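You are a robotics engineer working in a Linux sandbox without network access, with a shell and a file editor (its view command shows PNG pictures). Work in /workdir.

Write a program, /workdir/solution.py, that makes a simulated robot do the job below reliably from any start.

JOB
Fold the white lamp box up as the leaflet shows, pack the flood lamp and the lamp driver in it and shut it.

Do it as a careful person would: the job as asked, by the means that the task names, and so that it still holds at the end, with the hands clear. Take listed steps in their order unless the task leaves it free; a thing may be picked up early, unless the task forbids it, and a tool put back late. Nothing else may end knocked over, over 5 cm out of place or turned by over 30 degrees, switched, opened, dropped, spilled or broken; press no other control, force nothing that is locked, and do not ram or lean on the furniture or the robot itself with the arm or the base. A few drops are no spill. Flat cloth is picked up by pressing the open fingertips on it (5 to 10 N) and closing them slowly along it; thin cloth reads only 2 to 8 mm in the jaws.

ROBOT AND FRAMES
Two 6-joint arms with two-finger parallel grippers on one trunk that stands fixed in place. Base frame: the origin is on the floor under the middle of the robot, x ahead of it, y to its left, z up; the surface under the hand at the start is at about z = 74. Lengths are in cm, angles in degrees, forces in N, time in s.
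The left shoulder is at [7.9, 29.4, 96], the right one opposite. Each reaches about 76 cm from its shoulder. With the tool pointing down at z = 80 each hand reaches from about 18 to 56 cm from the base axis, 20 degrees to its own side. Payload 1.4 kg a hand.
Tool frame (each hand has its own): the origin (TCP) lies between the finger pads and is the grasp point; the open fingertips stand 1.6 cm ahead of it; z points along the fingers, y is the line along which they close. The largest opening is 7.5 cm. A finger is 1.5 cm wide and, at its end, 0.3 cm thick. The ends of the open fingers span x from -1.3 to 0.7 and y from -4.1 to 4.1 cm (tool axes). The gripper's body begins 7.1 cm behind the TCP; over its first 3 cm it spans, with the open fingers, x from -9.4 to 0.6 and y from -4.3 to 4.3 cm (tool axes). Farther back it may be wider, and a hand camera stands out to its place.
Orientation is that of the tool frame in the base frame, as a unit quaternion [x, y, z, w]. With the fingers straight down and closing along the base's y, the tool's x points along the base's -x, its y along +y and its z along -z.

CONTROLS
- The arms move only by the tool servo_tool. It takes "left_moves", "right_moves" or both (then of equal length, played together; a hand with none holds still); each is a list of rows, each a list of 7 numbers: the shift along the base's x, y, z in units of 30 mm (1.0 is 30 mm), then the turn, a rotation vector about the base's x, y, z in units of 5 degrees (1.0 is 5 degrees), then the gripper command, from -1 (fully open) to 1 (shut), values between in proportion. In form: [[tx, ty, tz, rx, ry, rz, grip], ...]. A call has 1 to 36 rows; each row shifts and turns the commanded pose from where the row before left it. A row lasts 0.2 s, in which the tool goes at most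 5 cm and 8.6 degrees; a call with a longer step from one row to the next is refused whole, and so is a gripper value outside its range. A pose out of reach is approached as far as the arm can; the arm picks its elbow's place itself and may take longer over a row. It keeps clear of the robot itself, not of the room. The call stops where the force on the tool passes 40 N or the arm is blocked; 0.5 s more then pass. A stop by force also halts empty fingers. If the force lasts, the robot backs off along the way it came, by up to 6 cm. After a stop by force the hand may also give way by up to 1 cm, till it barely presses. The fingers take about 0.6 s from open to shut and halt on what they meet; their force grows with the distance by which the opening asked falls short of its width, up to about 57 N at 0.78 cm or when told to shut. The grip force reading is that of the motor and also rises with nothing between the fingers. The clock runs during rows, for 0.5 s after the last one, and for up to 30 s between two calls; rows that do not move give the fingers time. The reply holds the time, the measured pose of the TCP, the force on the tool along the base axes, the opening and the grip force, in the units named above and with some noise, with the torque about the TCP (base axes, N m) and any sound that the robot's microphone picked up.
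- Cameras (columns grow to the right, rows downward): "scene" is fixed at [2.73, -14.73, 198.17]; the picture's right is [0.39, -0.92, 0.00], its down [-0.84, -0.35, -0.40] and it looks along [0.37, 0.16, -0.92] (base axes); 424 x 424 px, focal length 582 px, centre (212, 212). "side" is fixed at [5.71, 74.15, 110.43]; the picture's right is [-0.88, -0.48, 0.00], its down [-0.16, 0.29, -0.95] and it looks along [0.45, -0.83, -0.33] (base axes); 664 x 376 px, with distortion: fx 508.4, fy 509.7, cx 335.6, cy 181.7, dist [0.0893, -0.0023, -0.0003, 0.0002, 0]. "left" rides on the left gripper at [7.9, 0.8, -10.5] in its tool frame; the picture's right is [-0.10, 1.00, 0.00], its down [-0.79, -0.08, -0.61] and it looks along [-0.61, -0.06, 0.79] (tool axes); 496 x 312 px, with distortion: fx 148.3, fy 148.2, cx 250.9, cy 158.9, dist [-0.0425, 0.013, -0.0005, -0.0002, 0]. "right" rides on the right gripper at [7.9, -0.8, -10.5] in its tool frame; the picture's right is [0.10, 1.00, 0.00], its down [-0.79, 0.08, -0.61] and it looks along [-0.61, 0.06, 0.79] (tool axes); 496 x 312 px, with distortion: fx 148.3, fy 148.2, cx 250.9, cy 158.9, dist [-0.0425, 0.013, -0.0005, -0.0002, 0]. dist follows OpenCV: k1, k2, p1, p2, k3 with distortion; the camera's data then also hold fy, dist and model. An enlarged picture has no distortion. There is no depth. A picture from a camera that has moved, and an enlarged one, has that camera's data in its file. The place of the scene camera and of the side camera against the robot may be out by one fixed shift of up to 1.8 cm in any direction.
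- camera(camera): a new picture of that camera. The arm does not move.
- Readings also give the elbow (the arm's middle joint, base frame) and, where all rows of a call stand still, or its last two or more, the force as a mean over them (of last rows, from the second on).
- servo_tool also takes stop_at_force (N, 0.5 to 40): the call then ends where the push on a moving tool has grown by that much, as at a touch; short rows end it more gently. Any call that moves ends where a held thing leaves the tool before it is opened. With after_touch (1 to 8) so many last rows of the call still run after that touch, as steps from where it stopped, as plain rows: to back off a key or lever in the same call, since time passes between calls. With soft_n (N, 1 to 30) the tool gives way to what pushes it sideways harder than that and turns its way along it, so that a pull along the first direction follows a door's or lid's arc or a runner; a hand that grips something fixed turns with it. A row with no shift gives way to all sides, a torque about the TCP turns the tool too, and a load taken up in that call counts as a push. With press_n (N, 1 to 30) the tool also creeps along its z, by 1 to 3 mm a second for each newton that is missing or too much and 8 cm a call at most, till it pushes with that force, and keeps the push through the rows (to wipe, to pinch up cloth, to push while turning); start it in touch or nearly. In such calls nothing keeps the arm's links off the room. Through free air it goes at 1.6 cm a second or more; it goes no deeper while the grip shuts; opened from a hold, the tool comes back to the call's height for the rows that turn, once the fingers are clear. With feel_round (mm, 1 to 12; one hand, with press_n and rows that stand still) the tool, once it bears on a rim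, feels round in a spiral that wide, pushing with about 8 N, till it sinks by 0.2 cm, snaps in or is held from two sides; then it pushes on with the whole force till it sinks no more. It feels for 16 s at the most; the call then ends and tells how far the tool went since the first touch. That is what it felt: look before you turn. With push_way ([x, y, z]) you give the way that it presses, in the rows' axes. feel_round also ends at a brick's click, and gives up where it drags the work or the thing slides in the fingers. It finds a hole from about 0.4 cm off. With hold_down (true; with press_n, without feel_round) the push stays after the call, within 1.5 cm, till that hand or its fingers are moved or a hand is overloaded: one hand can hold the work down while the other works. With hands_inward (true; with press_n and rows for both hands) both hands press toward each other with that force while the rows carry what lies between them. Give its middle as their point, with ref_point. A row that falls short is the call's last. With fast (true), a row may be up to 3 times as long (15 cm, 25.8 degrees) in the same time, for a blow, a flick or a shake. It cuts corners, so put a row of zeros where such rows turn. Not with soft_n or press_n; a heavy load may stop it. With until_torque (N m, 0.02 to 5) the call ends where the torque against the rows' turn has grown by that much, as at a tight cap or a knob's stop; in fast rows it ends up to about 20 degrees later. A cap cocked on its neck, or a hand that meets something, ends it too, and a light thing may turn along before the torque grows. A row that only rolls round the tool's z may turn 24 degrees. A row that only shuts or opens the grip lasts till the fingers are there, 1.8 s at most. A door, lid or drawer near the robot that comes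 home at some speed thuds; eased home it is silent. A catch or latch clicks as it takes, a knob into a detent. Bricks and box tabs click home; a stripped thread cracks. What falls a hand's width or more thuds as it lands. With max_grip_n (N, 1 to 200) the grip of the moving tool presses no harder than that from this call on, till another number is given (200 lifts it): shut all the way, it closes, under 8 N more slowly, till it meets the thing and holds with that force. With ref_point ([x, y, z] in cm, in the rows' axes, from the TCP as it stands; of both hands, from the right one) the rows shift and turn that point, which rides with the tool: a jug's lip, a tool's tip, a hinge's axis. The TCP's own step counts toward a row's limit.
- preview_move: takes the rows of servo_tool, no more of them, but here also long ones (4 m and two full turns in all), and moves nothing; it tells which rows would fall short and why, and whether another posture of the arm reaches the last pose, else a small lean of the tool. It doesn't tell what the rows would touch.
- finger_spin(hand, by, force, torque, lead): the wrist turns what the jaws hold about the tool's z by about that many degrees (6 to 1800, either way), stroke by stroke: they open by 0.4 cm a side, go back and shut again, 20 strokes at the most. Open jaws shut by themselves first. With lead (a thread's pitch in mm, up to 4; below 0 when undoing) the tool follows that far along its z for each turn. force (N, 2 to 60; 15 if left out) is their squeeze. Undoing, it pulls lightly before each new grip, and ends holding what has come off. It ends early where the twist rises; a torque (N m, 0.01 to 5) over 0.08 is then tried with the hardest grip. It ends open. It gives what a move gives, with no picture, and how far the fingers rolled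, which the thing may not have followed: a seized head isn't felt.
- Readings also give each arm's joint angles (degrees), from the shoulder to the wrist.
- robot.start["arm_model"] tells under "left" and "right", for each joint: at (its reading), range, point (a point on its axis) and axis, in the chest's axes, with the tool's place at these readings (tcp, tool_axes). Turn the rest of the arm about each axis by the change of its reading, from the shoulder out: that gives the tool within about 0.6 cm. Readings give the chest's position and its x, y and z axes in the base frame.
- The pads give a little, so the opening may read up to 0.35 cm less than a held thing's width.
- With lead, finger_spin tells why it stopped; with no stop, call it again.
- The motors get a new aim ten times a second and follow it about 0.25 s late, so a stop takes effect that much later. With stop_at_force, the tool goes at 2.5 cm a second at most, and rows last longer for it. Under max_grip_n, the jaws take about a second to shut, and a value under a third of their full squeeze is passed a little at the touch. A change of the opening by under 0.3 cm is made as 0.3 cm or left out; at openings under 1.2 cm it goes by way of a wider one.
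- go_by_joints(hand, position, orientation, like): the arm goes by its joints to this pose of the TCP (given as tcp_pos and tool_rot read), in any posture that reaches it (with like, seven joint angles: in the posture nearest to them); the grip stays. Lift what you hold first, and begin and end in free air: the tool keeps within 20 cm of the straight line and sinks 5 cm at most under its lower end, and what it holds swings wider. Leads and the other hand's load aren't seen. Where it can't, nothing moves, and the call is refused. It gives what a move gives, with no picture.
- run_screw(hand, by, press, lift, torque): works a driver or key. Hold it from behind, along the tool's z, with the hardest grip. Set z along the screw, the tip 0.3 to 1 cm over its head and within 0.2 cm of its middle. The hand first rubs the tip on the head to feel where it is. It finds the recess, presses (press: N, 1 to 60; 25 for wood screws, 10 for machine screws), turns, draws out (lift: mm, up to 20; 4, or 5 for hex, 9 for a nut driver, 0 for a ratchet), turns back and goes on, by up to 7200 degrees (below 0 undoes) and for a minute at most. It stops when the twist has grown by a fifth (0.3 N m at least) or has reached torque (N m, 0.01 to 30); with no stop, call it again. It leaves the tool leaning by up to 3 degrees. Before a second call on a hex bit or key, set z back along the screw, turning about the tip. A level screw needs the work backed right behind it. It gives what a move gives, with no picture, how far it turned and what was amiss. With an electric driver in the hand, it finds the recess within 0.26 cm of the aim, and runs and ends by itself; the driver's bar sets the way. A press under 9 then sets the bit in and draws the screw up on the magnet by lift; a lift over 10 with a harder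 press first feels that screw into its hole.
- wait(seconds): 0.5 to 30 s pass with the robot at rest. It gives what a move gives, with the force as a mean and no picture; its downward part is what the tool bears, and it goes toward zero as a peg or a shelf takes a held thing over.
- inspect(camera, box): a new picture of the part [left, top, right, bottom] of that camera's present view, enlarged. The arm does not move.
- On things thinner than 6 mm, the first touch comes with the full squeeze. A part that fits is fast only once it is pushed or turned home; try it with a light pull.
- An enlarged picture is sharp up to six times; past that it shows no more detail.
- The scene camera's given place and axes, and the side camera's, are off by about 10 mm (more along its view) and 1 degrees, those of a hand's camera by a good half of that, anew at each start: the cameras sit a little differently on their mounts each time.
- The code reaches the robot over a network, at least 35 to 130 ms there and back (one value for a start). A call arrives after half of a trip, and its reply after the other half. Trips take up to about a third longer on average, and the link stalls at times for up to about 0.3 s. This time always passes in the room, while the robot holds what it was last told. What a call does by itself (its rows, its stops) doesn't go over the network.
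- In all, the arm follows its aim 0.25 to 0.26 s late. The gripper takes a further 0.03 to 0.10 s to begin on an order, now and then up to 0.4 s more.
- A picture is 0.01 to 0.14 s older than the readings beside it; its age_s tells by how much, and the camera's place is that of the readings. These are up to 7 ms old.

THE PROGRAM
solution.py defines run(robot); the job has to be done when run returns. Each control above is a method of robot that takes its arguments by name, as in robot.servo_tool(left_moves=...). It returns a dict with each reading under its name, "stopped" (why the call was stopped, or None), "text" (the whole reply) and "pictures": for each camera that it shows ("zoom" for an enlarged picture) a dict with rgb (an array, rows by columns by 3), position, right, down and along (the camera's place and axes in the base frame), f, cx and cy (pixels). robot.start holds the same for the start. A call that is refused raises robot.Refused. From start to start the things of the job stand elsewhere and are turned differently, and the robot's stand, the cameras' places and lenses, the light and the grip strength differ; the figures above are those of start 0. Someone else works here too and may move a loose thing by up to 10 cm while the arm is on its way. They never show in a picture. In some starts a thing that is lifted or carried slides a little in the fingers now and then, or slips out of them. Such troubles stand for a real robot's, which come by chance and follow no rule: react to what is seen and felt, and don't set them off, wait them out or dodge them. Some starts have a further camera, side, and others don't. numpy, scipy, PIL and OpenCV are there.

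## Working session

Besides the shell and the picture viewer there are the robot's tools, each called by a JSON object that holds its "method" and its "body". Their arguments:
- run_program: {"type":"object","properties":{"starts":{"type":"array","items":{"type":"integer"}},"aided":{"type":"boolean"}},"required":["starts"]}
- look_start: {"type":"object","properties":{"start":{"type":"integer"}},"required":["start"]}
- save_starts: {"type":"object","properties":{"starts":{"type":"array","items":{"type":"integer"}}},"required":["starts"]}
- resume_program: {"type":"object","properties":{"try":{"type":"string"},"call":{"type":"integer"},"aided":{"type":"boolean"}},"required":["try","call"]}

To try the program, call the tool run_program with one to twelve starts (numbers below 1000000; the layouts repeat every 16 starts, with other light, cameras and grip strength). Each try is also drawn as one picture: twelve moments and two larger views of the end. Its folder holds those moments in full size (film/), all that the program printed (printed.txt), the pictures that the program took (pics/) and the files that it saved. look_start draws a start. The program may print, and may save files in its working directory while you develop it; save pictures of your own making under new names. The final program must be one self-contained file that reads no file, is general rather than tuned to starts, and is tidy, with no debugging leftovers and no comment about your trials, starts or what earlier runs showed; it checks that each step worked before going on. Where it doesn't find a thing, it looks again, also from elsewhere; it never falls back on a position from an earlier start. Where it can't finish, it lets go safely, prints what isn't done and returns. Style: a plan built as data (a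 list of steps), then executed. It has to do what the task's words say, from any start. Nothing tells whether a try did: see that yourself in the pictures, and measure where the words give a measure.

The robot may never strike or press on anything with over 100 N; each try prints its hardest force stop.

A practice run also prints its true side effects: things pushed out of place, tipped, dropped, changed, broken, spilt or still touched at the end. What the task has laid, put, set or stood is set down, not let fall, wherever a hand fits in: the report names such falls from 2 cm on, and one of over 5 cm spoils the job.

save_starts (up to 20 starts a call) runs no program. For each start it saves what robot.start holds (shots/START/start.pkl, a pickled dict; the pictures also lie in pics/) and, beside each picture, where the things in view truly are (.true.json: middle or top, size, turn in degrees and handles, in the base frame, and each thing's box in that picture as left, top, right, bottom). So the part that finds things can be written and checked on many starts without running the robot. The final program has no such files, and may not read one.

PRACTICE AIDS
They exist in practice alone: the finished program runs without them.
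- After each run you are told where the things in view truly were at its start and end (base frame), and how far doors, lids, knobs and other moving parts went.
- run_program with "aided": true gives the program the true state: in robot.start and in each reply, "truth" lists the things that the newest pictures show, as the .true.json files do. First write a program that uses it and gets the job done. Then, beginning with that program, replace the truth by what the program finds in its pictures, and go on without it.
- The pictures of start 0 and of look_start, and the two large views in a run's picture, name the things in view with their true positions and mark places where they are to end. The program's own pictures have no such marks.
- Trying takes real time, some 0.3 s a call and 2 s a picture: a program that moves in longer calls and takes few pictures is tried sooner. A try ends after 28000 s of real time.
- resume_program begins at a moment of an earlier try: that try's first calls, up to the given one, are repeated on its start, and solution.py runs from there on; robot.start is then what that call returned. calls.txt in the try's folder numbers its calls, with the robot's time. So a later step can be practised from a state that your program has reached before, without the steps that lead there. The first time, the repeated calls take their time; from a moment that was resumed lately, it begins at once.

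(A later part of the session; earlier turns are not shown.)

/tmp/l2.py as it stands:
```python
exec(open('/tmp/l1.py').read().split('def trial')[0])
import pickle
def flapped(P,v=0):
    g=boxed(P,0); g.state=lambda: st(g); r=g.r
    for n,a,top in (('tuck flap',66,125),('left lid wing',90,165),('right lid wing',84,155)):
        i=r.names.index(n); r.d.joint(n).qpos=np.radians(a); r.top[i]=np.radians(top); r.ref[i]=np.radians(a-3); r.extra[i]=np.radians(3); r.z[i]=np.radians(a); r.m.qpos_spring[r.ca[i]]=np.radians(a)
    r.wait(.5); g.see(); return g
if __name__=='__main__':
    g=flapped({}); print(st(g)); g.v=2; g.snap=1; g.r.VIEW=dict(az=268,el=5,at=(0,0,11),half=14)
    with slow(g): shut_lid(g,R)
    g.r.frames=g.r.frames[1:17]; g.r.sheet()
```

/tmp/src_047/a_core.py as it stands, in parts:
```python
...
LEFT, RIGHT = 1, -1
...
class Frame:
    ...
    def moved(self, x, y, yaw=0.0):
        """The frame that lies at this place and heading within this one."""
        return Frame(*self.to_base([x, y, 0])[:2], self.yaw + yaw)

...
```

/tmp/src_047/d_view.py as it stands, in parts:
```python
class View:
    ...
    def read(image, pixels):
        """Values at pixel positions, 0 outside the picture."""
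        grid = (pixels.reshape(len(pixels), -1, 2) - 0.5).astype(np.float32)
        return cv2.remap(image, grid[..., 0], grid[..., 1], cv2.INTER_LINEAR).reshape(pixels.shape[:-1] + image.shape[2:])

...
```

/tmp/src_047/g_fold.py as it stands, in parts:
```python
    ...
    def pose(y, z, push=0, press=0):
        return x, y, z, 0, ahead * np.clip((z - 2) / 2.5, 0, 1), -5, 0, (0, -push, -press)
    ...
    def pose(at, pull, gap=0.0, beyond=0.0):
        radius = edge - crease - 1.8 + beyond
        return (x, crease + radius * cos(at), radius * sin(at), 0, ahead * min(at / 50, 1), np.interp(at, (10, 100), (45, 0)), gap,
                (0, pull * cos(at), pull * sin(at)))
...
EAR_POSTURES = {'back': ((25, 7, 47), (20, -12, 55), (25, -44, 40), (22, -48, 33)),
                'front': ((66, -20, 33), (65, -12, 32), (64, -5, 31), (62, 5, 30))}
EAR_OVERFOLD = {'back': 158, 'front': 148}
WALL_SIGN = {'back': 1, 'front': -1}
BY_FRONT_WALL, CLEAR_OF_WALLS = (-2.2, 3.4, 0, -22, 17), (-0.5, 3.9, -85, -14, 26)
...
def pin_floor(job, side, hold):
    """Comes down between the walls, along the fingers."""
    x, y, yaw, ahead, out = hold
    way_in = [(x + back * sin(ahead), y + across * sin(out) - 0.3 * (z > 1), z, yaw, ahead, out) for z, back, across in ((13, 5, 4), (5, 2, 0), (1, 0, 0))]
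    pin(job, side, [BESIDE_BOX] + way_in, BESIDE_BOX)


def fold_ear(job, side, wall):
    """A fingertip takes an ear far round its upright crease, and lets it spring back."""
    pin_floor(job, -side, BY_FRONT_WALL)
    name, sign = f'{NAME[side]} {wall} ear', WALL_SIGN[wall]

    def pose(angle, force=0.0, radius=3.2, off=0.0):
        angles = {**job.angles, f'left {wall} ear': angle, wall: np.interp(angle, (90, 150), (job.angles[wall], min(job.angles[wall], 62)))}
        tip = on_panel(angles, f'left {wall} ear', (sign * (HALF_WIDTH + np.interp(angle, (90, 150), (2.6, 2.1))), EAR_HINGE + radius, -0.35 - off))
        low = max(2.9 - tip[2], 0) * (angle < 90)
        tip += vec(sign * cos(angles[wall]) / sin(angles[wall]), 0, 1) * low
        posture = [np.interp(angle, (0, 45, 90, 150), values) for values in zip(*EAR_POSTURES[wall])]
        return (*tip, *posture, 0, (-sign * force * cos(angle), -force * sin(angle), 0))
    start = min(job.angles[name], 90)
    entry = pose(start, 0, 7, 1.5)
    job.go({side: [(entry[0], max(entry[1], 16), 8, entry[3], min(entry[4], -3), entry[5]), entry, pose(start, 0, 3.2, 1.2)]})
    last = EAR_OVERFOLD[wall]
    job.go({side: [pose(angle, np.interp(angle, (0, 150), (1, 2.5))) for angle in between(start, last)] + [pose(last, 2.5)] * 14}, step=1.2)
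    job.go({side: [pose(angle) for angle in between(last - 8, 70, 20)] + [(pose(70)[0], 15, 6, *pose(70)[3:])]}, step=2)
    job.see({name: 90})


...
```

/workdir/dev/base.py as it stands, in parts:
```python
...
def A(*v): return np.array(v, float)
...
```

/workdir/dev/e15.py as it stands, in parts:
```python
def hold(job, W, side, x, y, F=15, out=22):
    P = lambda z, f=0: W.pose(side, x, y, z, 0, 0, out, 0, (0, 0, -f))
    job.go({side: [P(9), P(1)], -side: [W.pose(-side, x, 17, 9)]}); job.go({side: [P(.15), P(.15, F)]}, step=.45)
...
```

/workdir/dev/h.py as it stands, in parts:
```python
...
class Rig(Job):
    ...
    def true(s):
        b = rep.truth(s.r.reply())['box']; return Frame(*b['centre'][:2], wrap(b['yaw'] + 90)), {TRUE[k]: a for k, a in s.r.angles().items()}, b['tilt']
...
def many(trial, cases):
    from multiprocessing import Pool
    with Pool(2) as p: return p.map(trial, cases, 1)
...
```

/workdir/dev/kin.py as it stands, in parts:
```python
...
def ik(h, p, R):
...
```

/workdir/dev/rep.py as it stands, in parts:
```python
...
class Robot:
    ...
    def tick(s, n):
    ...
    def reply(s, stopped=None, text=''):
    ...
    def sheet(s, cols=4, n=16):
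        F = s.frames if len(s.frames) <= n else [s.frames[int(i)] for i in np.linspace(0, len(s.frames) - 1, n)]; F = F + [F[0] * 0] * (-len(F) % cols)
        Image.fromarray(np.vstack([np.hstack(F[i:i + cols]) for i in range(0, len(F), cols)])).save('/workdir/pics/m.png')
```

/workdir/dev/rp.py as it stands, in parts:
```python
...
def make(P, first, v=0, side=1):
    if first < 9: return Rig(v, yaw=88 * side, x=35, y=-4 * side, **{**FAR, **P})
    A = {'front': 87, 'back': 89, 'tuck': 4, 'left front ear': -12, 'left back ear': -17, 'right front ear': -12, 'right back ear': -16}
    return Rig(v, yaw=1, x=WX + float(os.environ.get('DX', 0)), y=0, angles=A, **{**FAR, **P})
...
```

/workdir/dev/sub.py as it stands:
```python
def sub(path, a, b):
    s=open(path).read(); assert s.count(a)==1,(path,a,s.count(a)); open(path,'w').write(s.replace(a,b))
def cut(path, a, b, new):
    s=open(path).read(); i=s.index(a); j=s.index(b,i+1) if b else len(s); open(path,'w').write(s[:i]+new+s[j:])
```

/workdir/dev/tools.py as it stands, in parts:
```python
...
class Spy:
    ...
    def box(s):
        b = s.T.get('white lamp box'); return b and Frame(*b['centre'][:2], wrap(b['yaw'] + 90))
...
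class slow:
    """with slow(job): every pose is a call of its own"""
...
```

View /workdir/pics/m.png

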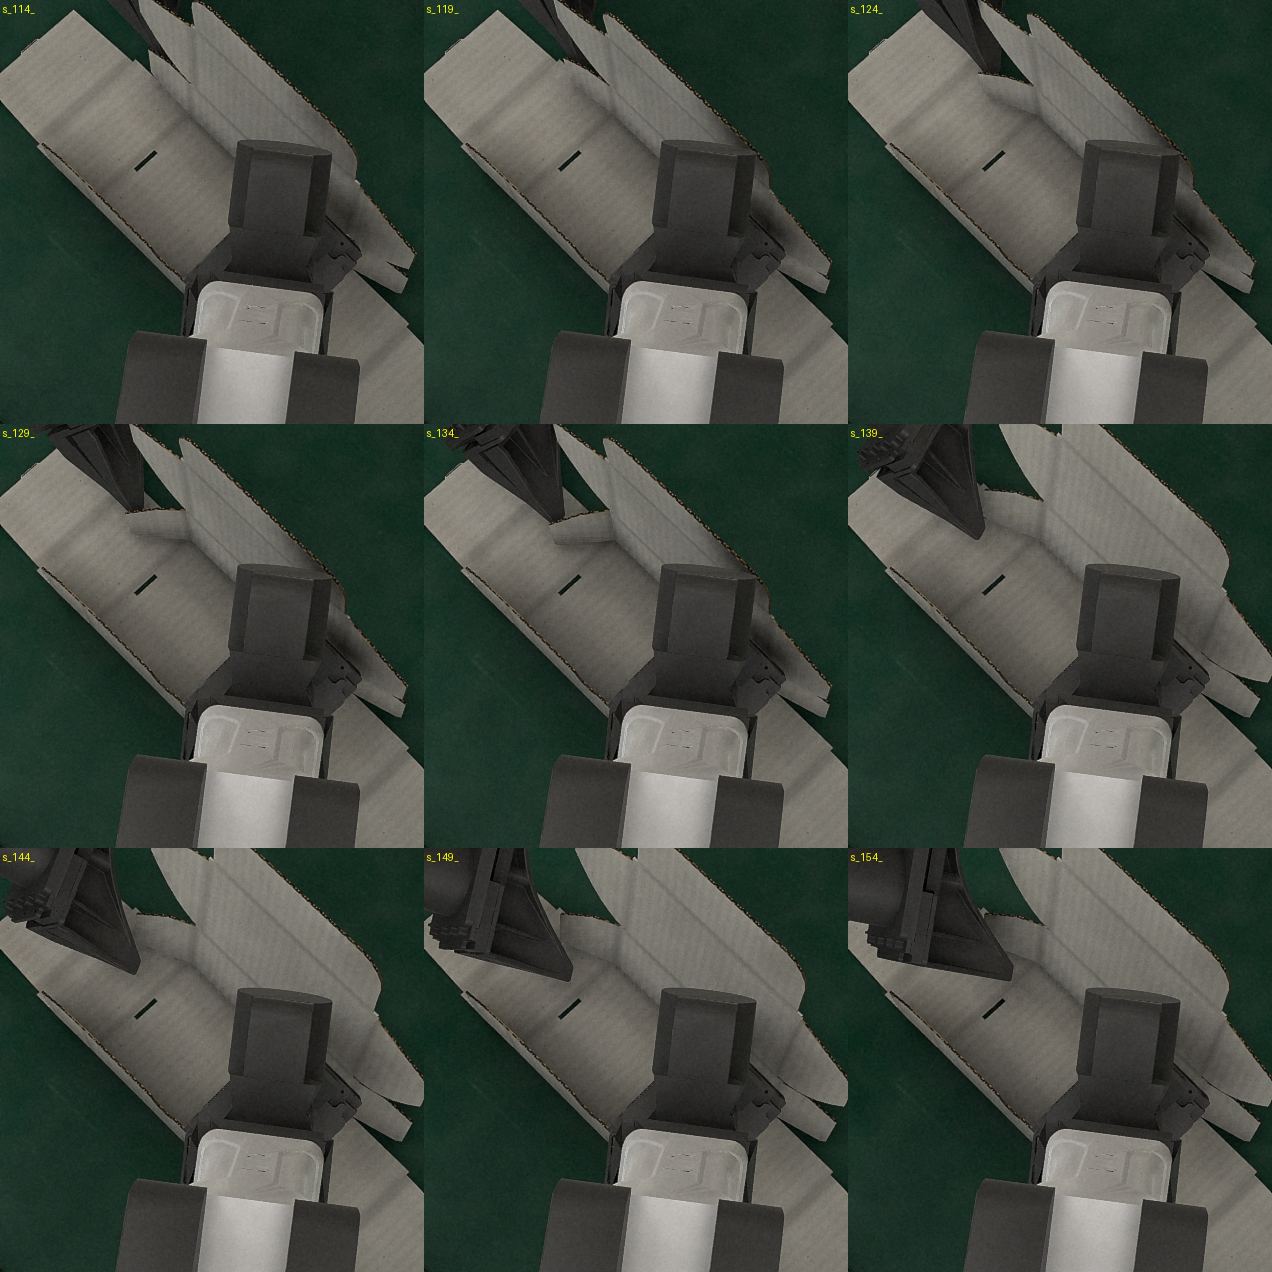

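```bash
cd /workdir; cat dev/rp.py; cat dev/h.py; cat /tmp/l3.py | head -50; cat /tmp/f1.py
```

```text
"""python dev/rp.py FIRST LAST [case ...] : the plan in the replica"""
exec(open('/workdir/dev/h.py').read())
import mujoco, traceback
L, R = 1, -1
def put_items(g):
    b = g.true()[0]
    for n in SIZE:
        g.r.d.joint(n).qpos[:] = [*(b.to_base([*PACKED_AT[n], .25 + SIZE[n][2] / 2]) / 100), cos(b.yaw / 2), 0, 0, sin(b.yaw / 2)]; g.packed.add(n)
def make(P, first, v=0, side=1):
    if first < 9: return Rig(v, yaw=88 * side, x=35, y=-4 * side, **{**FAR, **P})
    A = {'front': 87, 'back': 89, 'tuck': 4, 'left front ear': -12, 'left back ear': -17, 'right front ear': -12, 'right back ear': -16}
    return Rig(v, yaw=1, x=WX + float(os.environ.get('DX', 0)), y=0, angles=A, **{**FAR, **P})
def drive(g, first, last, out):
    for k, step in list(enumerate(make_plan()))[first:last]:
        if 'pack' in step.title: put_items(g); continue
        def action(job, step=step):
            if g.v: print('DO', k, step.title)
            out.append(str(k)); step.action(job)
        try: carry_out(g, step._replace(action=action, needs=tuple(n._replace(action=lambda job, n=n: (out.append('(' + n.title[:14] + ')'), n.action(job))) for n in step.needs)))
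        except Trouble as t: out.append(f'FAILED {step.title} {t}'); return False
    return True
def trial(a):
    P, first, last, side = a; g = make(P, first, side=side); out = []; drive(g, first, last, out)
    return ' '.join(out) + f' | {g.r.d.time:.0f}s ' + g.state() + ' ' + str([t for t in g.limits if 'LIM' in t][:1])
if __name__ == '__main__':
    first, last = int(sys.argv[1]), int(sys.argv[2]); cases = [int(c) for c in sys.argv[3:]] or range(len(VAR2))
    for c, r in zip(cases, many(trial, [(VAR2[c], first, last, 1 if c % 2 == 0 else -1) for c in cases])): print(c, r)
"""harness for the replica: exec the src parts, with truth-based seeing"""
import sys, time, os, glob, copy; sys.path.insert(0, '/workdir/dev')
import rep
from rep import Robot
for p in sorted(glob.glob('/workdir/src/*.py')): exec(compile(open(p).read(), p, 'exec'))
np.set_printoptions(precision=1, suppress=True, linewidth=220)
def short(n): return ''.join(w[0] for w in n.split()) if ' ' in n else n
TRUE = {'front wall': 'front', 'back wall': 'back', 'lid': 'lid', 'tuck flap': 'tuck'}
for _n in NAME.values(): TRUE.update({f'{_n} {a}': f'{_n} {b}' for a, b in (('front ear',) * 2, ('back ear',) * 2, ('lid wing', 'wing'), ('outer wall', 'outer'), ('wall top', 'top'), ('inner wall', 'inner'))})
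UNTRUE = {v: k for k, v in TRUE.items()}
class Blind:
    def felt(s, *a): pass
WX = 40.3
class Rig(Job):
    def __init__(s, v=1, yaw=0, angles={}, noise=0, snap=0, **kw):
        s.robot = s.r = Robot(yaw=yaw - 90, angles={UNTRUE[k]: a for k, a in angles.items()}, **kw); s.arms = Arms(s.r); s.v, s.noise, s.snap = v, noise, snap; s.items = {}; s.hold = None; s.locked = set(); s.packed = set(); s.rng = np.random.default_rng(kw.get('seed', 0) + 50); s.see(); s.limits = []; s.eyes = Blind()
    def true(s):
        b = rep.truth(s.r.reply())['box']; return Frame(*b['centre'][:2], wrap(b['yaw'] + 90)), {TRUE[k]: a for k, a in s.r.angles().items()}, b['tilt']
    def see(s, *a, **k):
        s.box, s.angles, _ = s.true(); s.box = s.box.moved(*s.rng.normal(size=3) * s.noise * vec(1, 1, 3))
    def state(s):
        b, a, t = s.true(); return f'{b.x:.1f} {b.y:.1f} {b.yaw:.0f} t{t} ' + ' '.join(f'{short(k)}={v:.0f}' for k, v in a.items() if abs(v) > 1.5) + ' ' + ''.join(h[0].upper() for h in s.r.locked)
    def go(s, ways, frame=None, **k):
        s.r.hits = {}; ok = Job.go(s, ways, frame, **k); t = s.arms.reading['text']
        if t: s.limits.append(t)
        if s.snap: s.r.snap(str(len(s.r.frames)))
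        if s.v: print(f"{len(s.r.frames) - 1}|{s.r.d.time:.0f}s", *[f"{NAME[side][0]}{s.box.from_base(s.arms[side].pose().tip)}F{s.arms[side].force.round().astype(int)}" for side in ways], s.state(), t,
              sorted({'-'.join(short(x) if x in rep.PAN else x.split('.')[0].replace('left ', 'L').replace('right ', 'R').replace('finger', 'f') for x in k) for k in s.r.hits}) if s.v > 1 else '')
        return ok
VAR = [dict(), dict(mu=1., kb=1.35), dict(my=.5, kb=1.), dict(mu=.4, my=.25), dict(fric=1.4, err=1, seed=1, noise=.25), dict(fric=.7, err=1, seed=2, noise=.25, mu=1.), dict(err=1, seed=3, imp=5, noise=.25, mut=.7), dict(err=1, seed=4, noise=.25, mu=.8)]
def many(trial, cases):
    from multiprocessing import Pool
    with Pool(2) as p: return p.map(trial, cases, 1)
FAR = {'flood lamp': (30, 42, 0), 'lamp driver': (30, -42, 0)}
class slow:
    def __init__(s, job): s.job = job
    def __enter__(s):
        go = s.job.go
        def each(ways, frame=None, **k):
            for n in range(max(map(len, ways.values()))): ok = go({side: [w[min(n, len(w) - 1)]] for side, w in ways.items()}, frame, **k)
            return ok
        s.job.go = each
    def __exit__(s, *a): del s.job.go
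VAR2 = VAR + [dict(muf=.6, my=.45), dict(muf=.7, mu=.5, err=1, seed=5, noise=.3)]
exec(open('/tmp/l2.py').read().split("if __name__")[0])
def trial(a):
    global SHUT_Y
    P,SHUT_Y=a
    g=flapped(P); hits=set(); go=g.go
    def go2(*a,**k):
        r=go(*a,**k); hits.update(k for k in g.r.hits if all(x.startswith(('left ','right ')) and x not in rep.PAN for x in k)); return r
    g.go=go2; shut_lid(g); g.r.wait(3); return st(g), hits, [t for t in g.limits if 'LIM' in t][:1]
for y in (-2.5,-1,0.5):
    print(y)
    for r in many(trial,[(P,y) for P in VAR2]): print(' ',*r)
import glob,sys,types
for f in sorted(glob.glob('/workdir/src/*.py')): exec(compile(open(f).read(), f, 'exec'))
np.set_printoptions(precision=1, suppress=True, linewidth=220)
start={f'{n}_{k}':v for n,s in (('left',1),('right',-1)) for k,v in dict(tcp_pos=[33,21*s,95],tool_rot=[0,1,0,0],finger_gap=7.5,wrist_force=[0,0,0]).items()}
class Dry(Job):
    def __init__(s,box):
        s.arms=Arms(types.SimpleNamespace(start=start)); s.box=box; s.hold=None; s.locked=set(); s.angles=dict.fromkeys(CREASES,0.); s.arms.move=s.move; s.arms.call=lambda *a,**k:0; s.eyes=types.SimpleNamespace(felt=lambda p:0); s.worst=[]
    def see(s,usual=()): s.angles.update(usual)
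    def move(s,ways,**k):
        for side,way in ways.items():
            a=s.arms[side]
            for pose in way:
                j,m=a.joints_for(pose); j2=j+a.give(j,pose.push); place,axes,pts,_=forward(side,j2); cam=place+axes@CAMERA_END
                s.worst.append((m,(cam[0]-18.5) if cam[2]<89.5 else 9,j2[2],j))
            a.aim=way[-1]; a.joints=a.joints_for(a.aim)[0]
        return True
plan=make_plan()
for k in (9,10,11,12,13,14,15,16,17,18,19,29,30,31,32):
    row=[]
    for x in (38.5,40.5,42,43,44):
        w=[]
        for yaw in (-7,0,7):
            job=Dry(Frame(x,0,yaw)); job.angles.update(front=72 if k<14 else 90,back=70 if k<15 else 90, tuck=64*(k>30)); job.angles['left wing']=86*(k>29)
            plan[k].action(job); w+=job.worst
        row.append('%4.0f %4.1f %3.0f'%tuple(min(v[i] for v in w) for i in range(3)))
    print('%2d'%k,' | '.join(row),plan[k].title)
```

```bash
cd /workdir; grep -n "def \|LIM" dev/rep.py | cut -c1-170; sed -n '/def servo_tool/,/^    def [a-z]/p' dev/rep.py | cut -c1-260 | head -60
```

```text
7:def f(v, k=0.01): return ' '.join(f'{x * k:.6f}' for x in np.ravel(v))
8:def arc(c, r, a0, a1, n=5): return [(c[0] + r * np.cos(a), c[1] + r * np.sin(a)) for a in np.radians(np.linspace(a0, a1, n))]
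9:def rect(u0, u1, v0, v1): return [(u0, v0), (u1, v0), (u1, v1), (u0, v1)]
25:def xml(P):
27:    def mesh(V):
29:    def panel(n):
38:    def arm(h):
71:    def __init__(s, **kw):
85:    def tick(s, n):
105:    def servo_tool(s, left_moves=None, right_moves=None, stop_at_force=None, fast=False, max_grip_n=None, **kw):
118:                if mg < 4 or w[0] < 22.5 and w[2] < 100 or c[0] < 18.5 and c[2] < 89: text = f'LIMIT {h} {q.round()} wrist {w.round()} cam {c.round()}'
119:                a[h] = (s.aim[h].copy(), np.clip(q, LIMITS[:, 0], LIMITS[:, 1]))
124:    def wait(s, seconds): s.tick(int(seconds / .016)); return s.reply()
125:    def camera(s, camera): s.tick(6); return s.reply()
126:    def inspect(s, camera, box): return s.camera(camera)
127:    def angles(s): return dict(zip(s.names, np.degrees(s.d.qpos[s.ca])))
128:    def reply(s, stopped=None, text=''):
142:    def snap(s, label='', **kw):
160:    def sheet(s, cols=4, n=16):
    def servo_tool(s, left_moves=None, right_moves=None, stop_at_force=None, fast=False, max_grip_n=None, **kw):
        for h, r in (('left', left_moves), ('right', right_moves)):
            if r is not None and max_grip_n:
                for k in (1, -1): s.m.actuator(f'{h}{k}').forcerange = (-min(max_grip_n, 57), 57)
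        M = {h: np.array(r, float) for h, r in (('left', left_moves), ('right', right_moves)) if r is not None}; stopped = None; text = ''
        for r in M.values():
            if len(r) > 36 or np.linalg.norm(r[:, :3], axis=1).max() * 3 > 5 * (3 if fast else 1) + 1e-6 or np.linalg.norm(r[:, 3:6], axis=1).max() * 5 > 8.6 * (3 if fast else 1): raise Refused(str(r))
        for i in range(len(next(iter(M.values())))):
            a = {}
            for h, r in M.items():
                p, R = s.cmd[h]; s.cmd[h] = (p + r[i, :3] * 3, Rot.from_rotvec(r[i, 3:6] * 5, degrees=True).as_matrix() @ R); s.g[h] = r[i, 6]
                q, mg = ik(h, *s.cmd[h]); w = s.cmd[h][0] - s.cmd[h][1] @ A(4.36, 0, 16.64)
                c = s.cmd[h][0] + s.cmd[h][1] @ A(8.8, 0, -12.7)
                if mg < 4 or w[0] < 22.5 and w[2] < 100 or c[0] < 18.5 and c[2] < 89: text = f'LIMIT {h} {q.round()} wrist {w.round()} cam {c.round()}'
                a[h] = (s.aim[h].copy(), np.clip(q, LIMITS[:, 0], LIMITS[:, 1]))
            for k in range(1, 7):
                for h in M: s.aim[h] = a[h][0] + (a[h][1] - a[h][0]) * k / 6
                s.tick(2)
        s.tick(36); return s.reply(stopped, text)
    def wait(s, seconds): s.tick(int(seconds / .016)); return s.reply()
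```

```bash
cd /workdir; export OMP_NUM_THREADS=1; python - <<'E'
exec(open('dev/sub.py').read())
sub('dev/rep.py','''    def wait(s, seconds):''','''    def go_by_joints(s, hand, position, orientation, like):
        s.cmd[hand] = (np.array(position), Rot.from_quat(orientation).as_matrix()); s.aim[hand] = ik(hand, *s.cmd[hand])[0]; s.tick(40); return s.reply()
    def wait(s, seconds):''')
sub('src/g_fold.py',"def pose(angle, force=0.0, radius=3.2, off=0.0):\n","def pose(angle, force=0.0, beyond=0.0, off=0.0):\n        radius = np.interp(angle, (90, 150), EAR_RADIUS) + beyond\n")
sub('src/g_fold.py',"entry = pose(start, 0, 7, 1.5)","entry = pose(start, 0, 4.5, 1.5)")
sub('src/g_fold.py',"pose(start, 0, 3.2, 1.2)","pose(start, off=1.2)")
sub('src/g_fold.py',"WALL_SIGN =","EAR_RADIUS = (2.4, 3.2)\nWALL_SIGN =")
E
cat > /tmp/e1.py <<'E'
exec(open('/workdir/dev/rp.py').read().split("if __name__")[0])
def trial(a):
    global EAR_RADIUS
    P,EAR_RADIUS,wall,off=a
    g=make(P,9); pin_floor(g,RIGHT,BY_FRONT_WALL); g.box=g.box.moved(*off[:2]); g.box.origin[2]+=off[2]
    g.hold=g.hold._replace(box=g.box)
    fold_ear(g,LEFT,wall); A=g.true()[1]; return f"{A[f'left {wall} ear']:3.0f}/{A[wall]:2.0f}"
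offs=[(0,0,0),(0,1,0),(0,-1,0),(1,0,0),(-1,0,0),(0,0,1),(0,0,-1),(-.7,.7,.7),(.7,-.7,-.7),(0,1.4,0)]
print(offs)
for wall in ('back','front'):
  for rad in eval(sys.argv[1]):
    print(wall,rad,*many(trial,[({},rad,wall,o) for o in offs]),flush=True)
E
time python /tmp/e1.py "[(3.2,3.2),(2.6,3.2),(2.2,3.0),(2.4,2.6)]"
```

```text
[(0, 0, 0), (0, 1, 0), (0, -1, 0), (1, 0, 0), (-1, 0, 0), (0, 0, 1), (0, 0, -1), (-0.7, 0.7, 0.7), (0.7, -0.7, -0.7), (0, 1.4, 0)]
back (3.2, 3.2) 106/74  10/75 105/65 107/67  97/75  41/88  24/73   2/82 107/56   6/75
back (2.6, 3.2)  95/62  99/74  46/89  90/37  99/75  42/88 107/73  95/75  45/88  94/73
back (2.2, 3.0)  43/89  93/70  44/88  44/89  96/69  41/88  99/48  40/88  45/89  96/73
back (2.4, 2.6)  93/59 104/71  44/88  43/89  88/70  40/88 107/70  38/88  44/88  94/72
front (3.2, 3.2) 102/71  94/69 105/72  92/71 107/68  98/70 106/72 101/68 101/72  88/68
front (2.6, 3.2) 102/71  94/69 105/72  94/72 107/68  98/70 106/72 104/69 101/72  88/68
front (2.2, 3.0) 103/71  95/69 106/72  94/72 107/67  98/70 106/71 104/69 101/72  87/67
front (2.4, 2.6) 104/70  91/67 106/71  94/71 107/67  99/69 106/71 102/67 102/72  83/67
real	1m4.299s
user	2m4.659s
sys	0m0.306s
```

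```bash
cd /workdir; export OMP_NUM_THREADS=1; sed -n '/def snap/,$p' dev/rep.py | cut -c1-220; cat > /tmp/e2.py <<'E'
exec(open('/workdir/dev/rp.py').read().split("if __name__")[0])
EAR_RADIUS=eval(sys.argv[1]); off=eval(sys.argv[2])
g=make({},9); pin_floor(g,RIGHT,BY_FRONT_WALL); g.box=g.box.moved(*off[:2]); g.box.origin[2]+=off[2]
g.hold=g.hold._replace(box=g.box); g.v=2; g.snap=1
with slow(g): fold_ear(g,LEFT,'back')
g.r.frames=g.r.frames[3:15]; g.r.sheet(4,12)
E
python /tmp/e2.py "(2.4,2.6)" "(1,0,0)" | cut -c1-250 | head -18
```

```text
    def snap(s, label='', **kw):
        V = {**s.VIEW, **kw}; m, d = s.m, s.d; w, h = 400, 300
        R = rz(V['az']) @ ry(-V['el']); c = d.body('box').xpos * 100 + A(*V['at']); k = w / 2 / V['half']
        Z = np.full((h, w), -1e9); I = np.zeros((h, w, 3)); G = np.full((h, w), -1); I[:] = (.1, .35, .27)
            t = m.geom_type[g]; z = m.geom_size[g]
            if t == 0 or m.geom_group[g] == 3 or m.body(m.geom_bodyid[g]).name[-2:] in ('ta', 'tb', 'tc'): continue
            if t == 7: i = m.geom_dataid[g]; X = m.mesh_vert[m.mesh_vertadr[i]:m.mesh_vertadr[i] + m.mesh_vertnum[i]]
            elif t == 6: X = np.array([(a, b, e) for a in (-1, 1) for b in (-1, 1) for e in (-1, 1)]) * z
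            else: X = np.array([(z[0] * np.cos(a), z[0] * np.sin(a), e * z[1]) for a in np.arange(8) * np.pi / 4 for e in (-1, 1)])
            X = ((X @ d.geom_xmat[g].reshape(3, 3).T + d.geom_xpos[g]) * 100 - c) @ R; H = ConvexHull(X)
            for tri, eq in zip(H.simplices, H.equations):
                if eq[0] < .02: continue
                uv = np.c_[w / 2 + X[tri, 1] * k, h / 2 - X[tri, 2] * k]; mk = np.zeros((h, w), np.uint8); cv2.fillConvexPoly(mk, (uv * 16).astype(np.int32), 1, 8, 4); yy, xx = np.nonzero(mk)
                zz = np.minimum(-(eq[3] + eq[1] * (xx - w / 2) / k + eq[2] * (h / 2 - yy) / k) / eq[0], X[tri, 0].max()); ok = zz > Z[yy, xx]; yy, xx = yy[ok], xx[ok]
                Z[yy, xx] = zz[ok]; G[yy, xx] = g; I[yy, xx] = m.geom_rgba[g, :3] * (.55 + .45 * abs(eq[:3] @ A(.6, -.4, .7)))
        I[1:, 1:][(G[1:, 1:] != G[:-1, 1:]) | (G[1:, 1:] != G[1:, :-1])] *= .5
        im = (I * 255).clip(0, 255).astype(np.uint8); cv2.putText(im, f'{label} {d.time:.1f}', (4, 14), 0, .45, (255, 255, 0)); s.frames.append(im)
    def sheet(s, cols=4, n=16):
        F = s.frames if len(s.frames) <= n else [s.frames[int(i)] for i in np.linspace(0, len(s.frames) - 1, n)]; F = F + [F[0] * 0] * (-len(F) % cols)
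        Image.fromarray(np.vstack([np.hstack(F[i:i + cols]) for i in range(0, len(F), cols)])).save('/workdir/pics/m.png')
0|8s l[ 9.2 16.1  7.9]F[0 0 0] 40.3 -0.0 1 t0 front=85 back=85 tuck=3 lfe=-11 lbe=-15 rfe=-11 rbe=-14   ['box-Rf-1']
1|9s l[ 9.2 14.4  2.8]F[0 0 0] 40.3 -0.0 1 t0 front=85 back=85 tuck=3 lfe=-11 lbe=-15 rfe=-11 rbe=-14   ['box-Rf-1']
2|10s l[ 7.4 10.1  3. ]F[0 0 0] 40.3 -0.0 1 t0 front=85 back=85 tuck=3 lfe=-11 lbe=-15 rfe=-11 rbe=-14   ['box-Rf-1']
3|11s l[ 6.  10.5  2.8]F[0 0 0] 40.3 -0.0 1 t0 front=85 back=85 tuck=3 lfe=-11 lbe=-12 rfe=-11 rbe=-14   ['box-Rf-1', 'lbe-Lf1']
4|12s l[ 5.5 10.7  2.8]F[0 0 0] 40.3 -0.0 1 t0 front=85 back=86 tuck=3 lfe=-11 lbe=-6 rfe=-11 rbe=-14   ['box-Rf-1', 'lbe-Lf1']
5|12s l[ 4.5 10.8  2.8]F[0 0 0] 40.3 -0.0 1 t0 front=85 back=92 tuck=3 lfe=-11 lbe=4 rfe=-11 rbe=-14   ['Rf-1-rlw', 'box-Rf-1', 'lbe-Lf1']
6|13s l[ 4.1 10.7  2.8]F[0 1 0] 40.3 -0.0 1 t0 front=85 back=93 tuck=3 lfe=-11 lbe=13 rfe=-11 rbe=-14   ['Rf-1-rlw', 'box-Rf-1', 'lbe-Lf1']
7|14s l[ 3.9 10.6  2.9]F[1 1 0] 40.3 -0.0 1 t0 front=85 back=94 tuck=3 lfe=-11 lbe=19 rfe=-11 rbe=-14   ['Rf-1-rlw', 'box-Rf-1', 'lbe-Lf1']
8|15s l[ 3.9 10.5  2.9]F[1 3 0] 40.3 -0.0 1 t0 front=85 back=94 tuck=3 lfe=-11 lbe=20 rfe=-11 rbe=-14   ['Rf-1-rlw', 'box-Rf-1', 'lbe-Lf1']
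9|16s l[ 4.4 10.7  3. ]F[1 5 1] 40.3 -0.0 1 t0 front=85 back=94 lid=-2 tuck=3 lfe=-11 lbe=20 rfe=-11 rbe=-14   ['Rf-1-rlw', 'box-Rf-1', 'lbe-Lf1']
10|17s l[ 4.6 10.5  3.4]F[1 8 1] 40.3 -0.0 1 t0 front=85 back=93 lid=-2 tuck=3 lfe=-11 lbe=27 rfe=-11 rbe=-14   ['Rf-1-rlw', 'box-Rf-1', 'lbe-Lf-1', 'lbe-Lf1']
11|18s l[4.  9.1 3.5]F[0 4 1] 40.3 -0.0 1 t0 front=85 back=90 lid=-2 tuck=3 lfe=-11 lbe=70 rfe=-11 rbe=-14   ['box-Rf-1', 'lbe-Lf-1', 'lbe-Lf1']
12|19s l[4.8 9.  3.6]F[0 5 0] 40.3 -0.0 1 t0 front=85 back=77 lid=-2 tuck=3 lfe=-11 lbe=76 rfe=-11 rbe=-14   ['box-Rf-1', 'lbe-Lf-1']
13|20s l[5.1 8.5 3.5]F[-2  5  2] 40.3 -0.0 1 t0 front=85 back=72 lid=-2 tuck=3 lfe=-11 lbe=138 rfe=-11 rbe=-14   ['box-Rf-1', 'lbe-Lf-1']
14|20s l[6.  8.4 3.5]F[-2  6  3] 40.3 -0.0 1 t2 front=85 back=56 lid=-2 tuck=3 lfe=-11 lbe=152 rfe=-11 rbe=-14   ['box-Rf-1', 'lbe-Lf-1']
15|21s l[6.5 7.4 3. ]F[0 2 0] 40.4 -0.1 1 t0 front=85 back=38 lid=-2 tuck=3 lfe=-11 lbe=147 rfe=-11 rbe=-2   ['box-Rf-1', 'lbe-Lf-1', 'lbe-Lf1']
16|22s l[6.5 7.3 3.1]F[0 2 0] 40.4 -0.1 1 t0 front=85 back=36 lid=-2 tuck=3 lfe=-11 lbe=147 rfe=-11 rbe=-2   ['box-Rf-1', 'lbe-Lf1']
17|23s l[6.5 7.3 3.1]F[0 2 0] 40.4 -0.1 1 t0 front=85 back=36 lid=-2 tuck=3 lfe=-11 lbe=146 rfe=-11 rbe=-2   ['box-Rf-1', 'lbe-Lf1']
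```

```bash
cd /workdir; export OMP_NUM_THREADS=1; cat > /tmp/e1.py <<'E'
exec(open('/workdir/dev/rp.py').read().split("if __name__")[0])
def trial(a):
    global EAR_RADIUS
    P,(EAR_RADIUS,post),wall,off=a
    if post: EAR_POSTURES[wall]=post
    g=make(P,9); pin_floor(g,RIGHT,BY_FRONT_WALL); g.box=g.box.moved(*off[:2]); g.box.origin[2]+=off[2]
    g.hold=g.hold._replace(box=g.box); g.limits=[]
    fold_ear(g,LEFT,wall); A=g.true()[1]; return f"{A[f'left {wall} ear']:3.0f}/{A[wall]:2.0f}"+'*'*any('LIM' in t for t in g.limits)
offs=[(0,0,0),(0,1,0),(0,-1,0),(1,0,0),(-1,0,0),(0,0,1),(0,0,-1),(-.7,.7,.7),(.7,-.7,-.7),(0,1.4,0)]
print(offs)
for c in eval(sys.argv[1]):
    print(c,'\n   ',*many(trial,[({},c,'back',o) for o in offs]),flush=True)
E
time python /tmp/e1.py "[((2.6,3.2),((25,7,47),(20,5,55),(25,-12,52),(22,-40,38))),((2.6,3.2),((25,7,47),(25,7,52),(35,-5,52),(45,-25,45))),((2.6,3.0),((25,7,47),(25,7,47),(25,0,47),(25,-20,45))),((2.6,3.0),((40,7,45),(40,7,45),(40,-5,45),(40,-25,40)))]"
```

```text
[(0, 0, 0), (0, 1, 0), (0, -1, 0), (1, 0, 0), (-1, 0, 0), (0, 0, 1), (0, 0, -1), (-0.7, 0.7, 0.7), (0.7, -0.7, -0.7), (0, 1.4, 0)]
((2.6, 3.2), ((25, 7, 47), (20, 5, 55), (25, -12, 52), (22, -40, 38))) 
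     38/88  35/88  41/88  39/88  36/88  37/88 107/70  35/88  41/88  92/72
((2.6, 3.2), ((25, 7, 47), (25, 7, 52), (35, -5, 52), (45, -25, 45))) 
     20/88  99/73  23/89  22/89  18/88  13/87 106/67   7/87  10/89  94/73
((2.6, 3.0), ((25, 7, 47), (25, 7, 47), (25, 0, 47), (25, -20, 45))) 
     21/89  96/72  17/88  25/91  73/74  73/77 101/66  21/88   4/88  92/73
((2.6, 3.0), ((40, 7, 45), (40, 7, 45), (40, -5, 45), (40, -25, 40))) 
     27/90  22/88  83/62  17/89  79/70  78/76  13/89  89/73   5/88  93/72
real	0m38.256s
user	1m14.576s
sys	0m0.166s
```

```bash
cd /workdir; export OMP_NUM_THREADS=1; grep -n "VIEW" dev/rep.py | head -2 | cut -c1-200; cat > /tmp/e2.py <<'E'
exec(open('/workdir/dev/rp.py').read().split("if __name__")[0])
EAR_RADIUS=eval(sys.argv[1]); off=eval(sys.argv[2])
if len(sys.argv)>3: EAR_POSTURES['back']=eval(sys.argv[3])
g=make({},9); pin_floor(g,RIGHT,BY_FRONT_WALL); g.box=g.box.moved(*off[:2]); g.box.origin[2]+=off[2]
g.hold=g.hold._replace(box=g.box); g.v=2; g.snap=1; g.r.VIEW=dict(az=200,el=35,at=(3,8,4),half=9)
with slow(g): fold_ear(g,LEFT,'back')
g.r.frames=g.r.frames[3:15]; g.r.sheet(4,12)
E
python /tmp/e2.py "(2.6,3.2)" "(0,0,0)" "((25, 7, 47), (20, 5, 55), (25, -12, 52), (22, -40, 38))" | cut -c1-250 | sed 's/40.3 -0.0 1 t0 front=85//; s/tuck=3 lfe=-11//; s/rfe=-11 rbe=-14//' | head -16
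```

```text
143:    VIEW = dict(az=150, el=25, at=(0, 0, 5), half=20)
145:        V = {**s.VIEW, **kw}; m, d = s.m, s.d; w, h = 400, 300
0|8s l[ 9.3 16.1  7.9]F[0 0 0]  back=85  lbe=-15    ['box-Rf-1']
1|9s l[ 9.2 14.6  2.8]F[0 0 0]  back=85  lbe=-15    ['box-Rf-1']
2|10s l[ 7.5 10.3  3. ]F[0 0 0]  back=85  lbe=-13    ['box-Rf-1', 'lbe-Lf1']
3|11s l[ 6.1 10.7  2.8]F[0 0 0]  back=86     ['box-Rf-1', 'lbe-Lf1']
4|12s l[ 5.6 10.8  2.8]F[0 0 0]  back=87  lbe=7    ['box-Rf-1', 'lbe-Lf1']
5|12s l[ 5.  10.9  2.8]F[1 0 0]  back=94  lbe=14    ['Rf-1-rlw', 'box-Rf-1', 'lbe-Lf1']
6|13s l[ 4.8 10.8  2.8]F[1 0 0]  back=94  lbe=19    ['Rf-1-rlw', 'box-Rf-1', 'lbe-Lf1']
7|14s l[ 4.7 10.8  2.8]F[2 2 0]  back=94  lbe=19    ['Rf-1-rlw', 'box-Rf-1', 'lbe-Lf1']
8|15s l[ 4.7 10.8  2.9]F[3 3 0]  back=94  lbe=19    ['Rf-1-rlw', 'box-Rf-1', 'lbe-Lf1']
9|16s l[ 4.7 10.8  2.9]F[2 5 1]  back=94  lbe=19    ['Rf-1-rlw', 'box-Rf-1', 'lbe-Lf1']
10|16s l[ 4.8 10.4  2.9]F[2 6 0]  back=94  lbe=20    ['Rf-1-rlw', 'box-Rf-1', 'lbe-Lf1']
11|17s l[4.9 9.8 3. ]F[2 6 0]  back=94  lbe=23    ['Rf-1-rlw', 'box-Rf-1', 'lbe-Lf1']
12|18s l[5.3 9.2 3.4]F[2 6 0]  back=94  lbe=27    ['Rf-1-rlw', 'box-Rf-1', 'lbe-Lf-1', 'lbe-Lf1']
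13|19s l[5.9 9.  3.5]F[1 8 0]  back=94 lid=-2  lbe=27    ['Lbody-llw', 'box-Rf-1', 'lbe-Lf-1', 'lbe-Lf1']
14|20s l[6.7 8.4 3.7]F[0 8 2] 40.4 -0.1 0 t0 front=85 back=83 lid=-2  lbe=63 lw=34    ['Lbody-llw', 'Lf-1-llw', 'box-Rf-1', 'lbe-Lf-1', 'lbe-Lf1']
15|21s l[7.6 8.3 3.5]F[-2  9  3] 40.4 -0.1 0 t0 front=85 back=73  lbe=71 lw=14    ['Lf-1-llw', 'box-Rf-1', 'lbe-Lf-1']
```

View /workdir/pics/m.png

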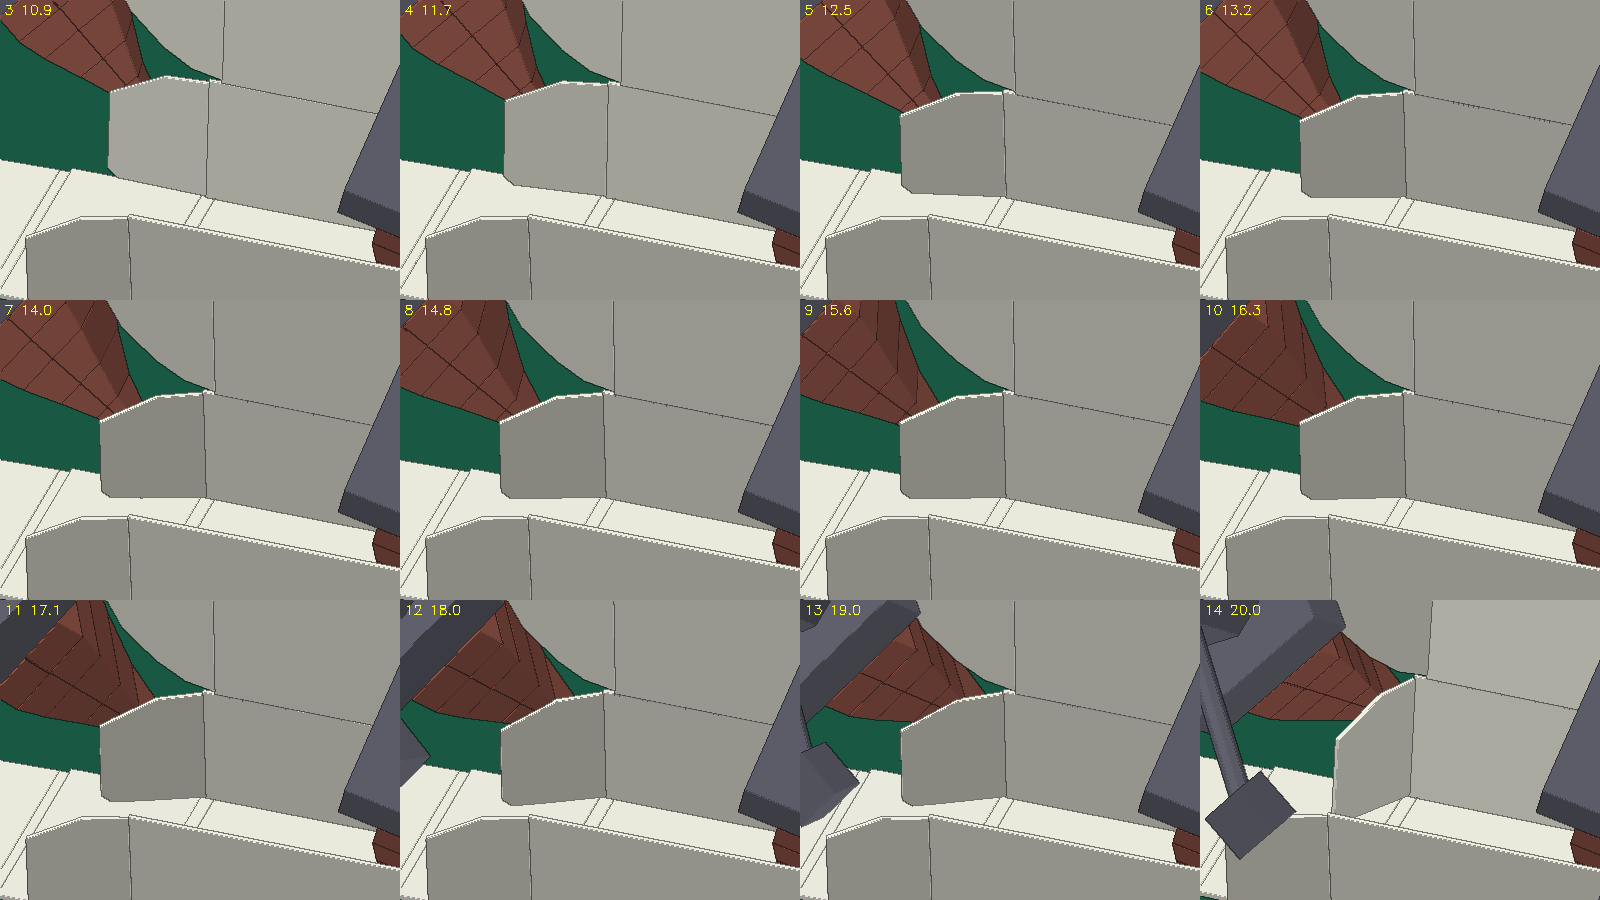

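```bash
cd /workdir; export OMP_NUM_THREADS=1; python - <<'E'
exec(open('dev/sub.py').read())
sub('src/g_fold.py',"np.interp(angle, (90, 150), (2.6, 2.1))","np.interp(angle, (90, 150), EAR_HEIGHT[1:])")
sub('src/g_fold.py',"low = max(2.9 - tip[2], 0) * (angle < 90)","low = max(EAR_HEIGHT[0] - tip[2], 0) * (angle < 90)")
sub('src/g_fold.py',"WALL_SIGN =","EAR_HEIGHT = (2.9, 2.6, 2.1)\nWALL_SIGN =")
E
cat > /tmp/e1.py <<'E'
exec(open('/workdir/dev/rp.py').read().split("if __name__")[0])
def trial(a):
    global EAR_RADIUS,EAR_HEIGHT
    P,(EAR_RADIUS,EAR_HEIGHT),wall,off=a
    g=make(P,9); pin_floor(g,RIGHT,BY_FRONT_WALL); g.box=g.box.moved(*off[:2]); g.box.origin[2]+=off[2]
    g.hold=g.hold._replace(box=g.box); g.limits=[]
    fold_ear(g,LEFT,wall); A=g.true()[1]; return f"{A[f'left {wall} ear']:3.0f}/{A[wall]:2.0f}"+'*'*any('LIM' in t for t in g.limits)
offs=[(0,0,0),(0,1,0),(0,-1,0),(1,0,0),(-1,0,0),(0,0,.8),(0,0,-.8),(-.7,.7,.7),(.7,-.7,-.7),(0,1.4,0)]
print(offs)
for c in eval(sys.argv[1]):
    print(c,'\n   ',*many(trial,[({},c,sys.argv[2],o) for o in offs]),flush=True)
E
time python /tmp/e1.py "[((2.6,3.2),(1.9,1.8,1.8)),((2.8,3.2),(1.9,1.8,1.8)),((2.6,3.2),(1.5,1.5,1.5)),((2.4,3.0),(1.5,1.5,1.5))]" back
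```

```text
[(0, 0, 0), (0, 1, 0), (0, -1, 0), (1, 0, 0), (-1, 0, 0), (0, 0, 0.8), (0, 0, -0.8), (-0.7, 0.7, 0.7), (0.7, -0.7, -0.7), (0, 1.4, 0)]
((2.6, 3.2), (1.9, 1.8, 1.8)) 
    104/75  96/74  99/57 107/70  96/75 102/72  89/67  93/75 108/69  11/75
((2.8, 3.2), (1.9, 1.8, 1.8)) 
    103/75  14/75 100/58 107/70  95/75 102/74  89/62  90/75 108/69  12/75
((2.6, 3.2), (1.5, 1.5, 1.5)) 
    102/75  18/75  98/55 107/70  22/78 103/73  89/69  89/75 108/70  11/75
((2.4, 3.0), (1.5, 1.5, 1.5)) 
    102/75  94/75  92/37 107/70  92/75  90/70 104/75  88/75 108/69  14/75
real	0m36.056s
user	1m10.134s
sys	0m0.174s
```

```bash
cd /workdir; export OMP_NUM_THREADS=1; python /tmp/e1.py "[((2.4,3.2),(1.9,1.8,1.8)),((2.2,3.2),(1.9,1.8,1.8)),((2.4,3.0),(2.1,2,2))]" back;  python /tmp/e1.py "[((2.4,3.2),(1.9,1.8,1.8)),((2.4,3.0),(2.1,2,2))]" front
```

```text
[(0, 0, 0), (0, 1, 0), (0, -1, 0), (1, 0, 0), (-1, 0, 0), (0, 0, 0.8), (0, 0, -0.8), (-0.7, 0.7, 0.7), (0.7, -0.7, -0.7), (0, 1.4, 0)]
((2.4, 3.2), (1.9, 1.8, 1.8)) 
    106/75  96/74  92/40 107/69  99/72  93/69 105/75  85/73 108/69  91/74
((2.2, 3.2), (1.9, 1.8, 1.8)) 
     92/65  96/74  46/89  99/45 100/74  91/69 105/75  84/73 107/68  92/74
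((2.4, 3.0), (2.1, 2, 2)) 
     93/66  96/74  45/89  98/44  99/75  89/70 106/75  83/73 107/67  90/73
[(0, 0, 0), (0, 1, 0), (0, -1, 0), (1, 0, 0), (-1, 0, 0), (0, 0, 0.8), (0, 0, -0.8), (-0.7, 0.7, 0.7), (0.7, -0.7, -0.7), (0, 1.4, 0)]
((2.4, 3.2), (1.9, 1.8, 1.8)) 
    102/71  93/69 105/72  93/72 107/69  99/71 105/72 101/69 101/72  87/68
((2.4, 3.0), (2.1, 2, 2)) 
    103/71  92/68 106/72  93/71 107/68  99/70 106/72 101/68 101/72  86/67
```

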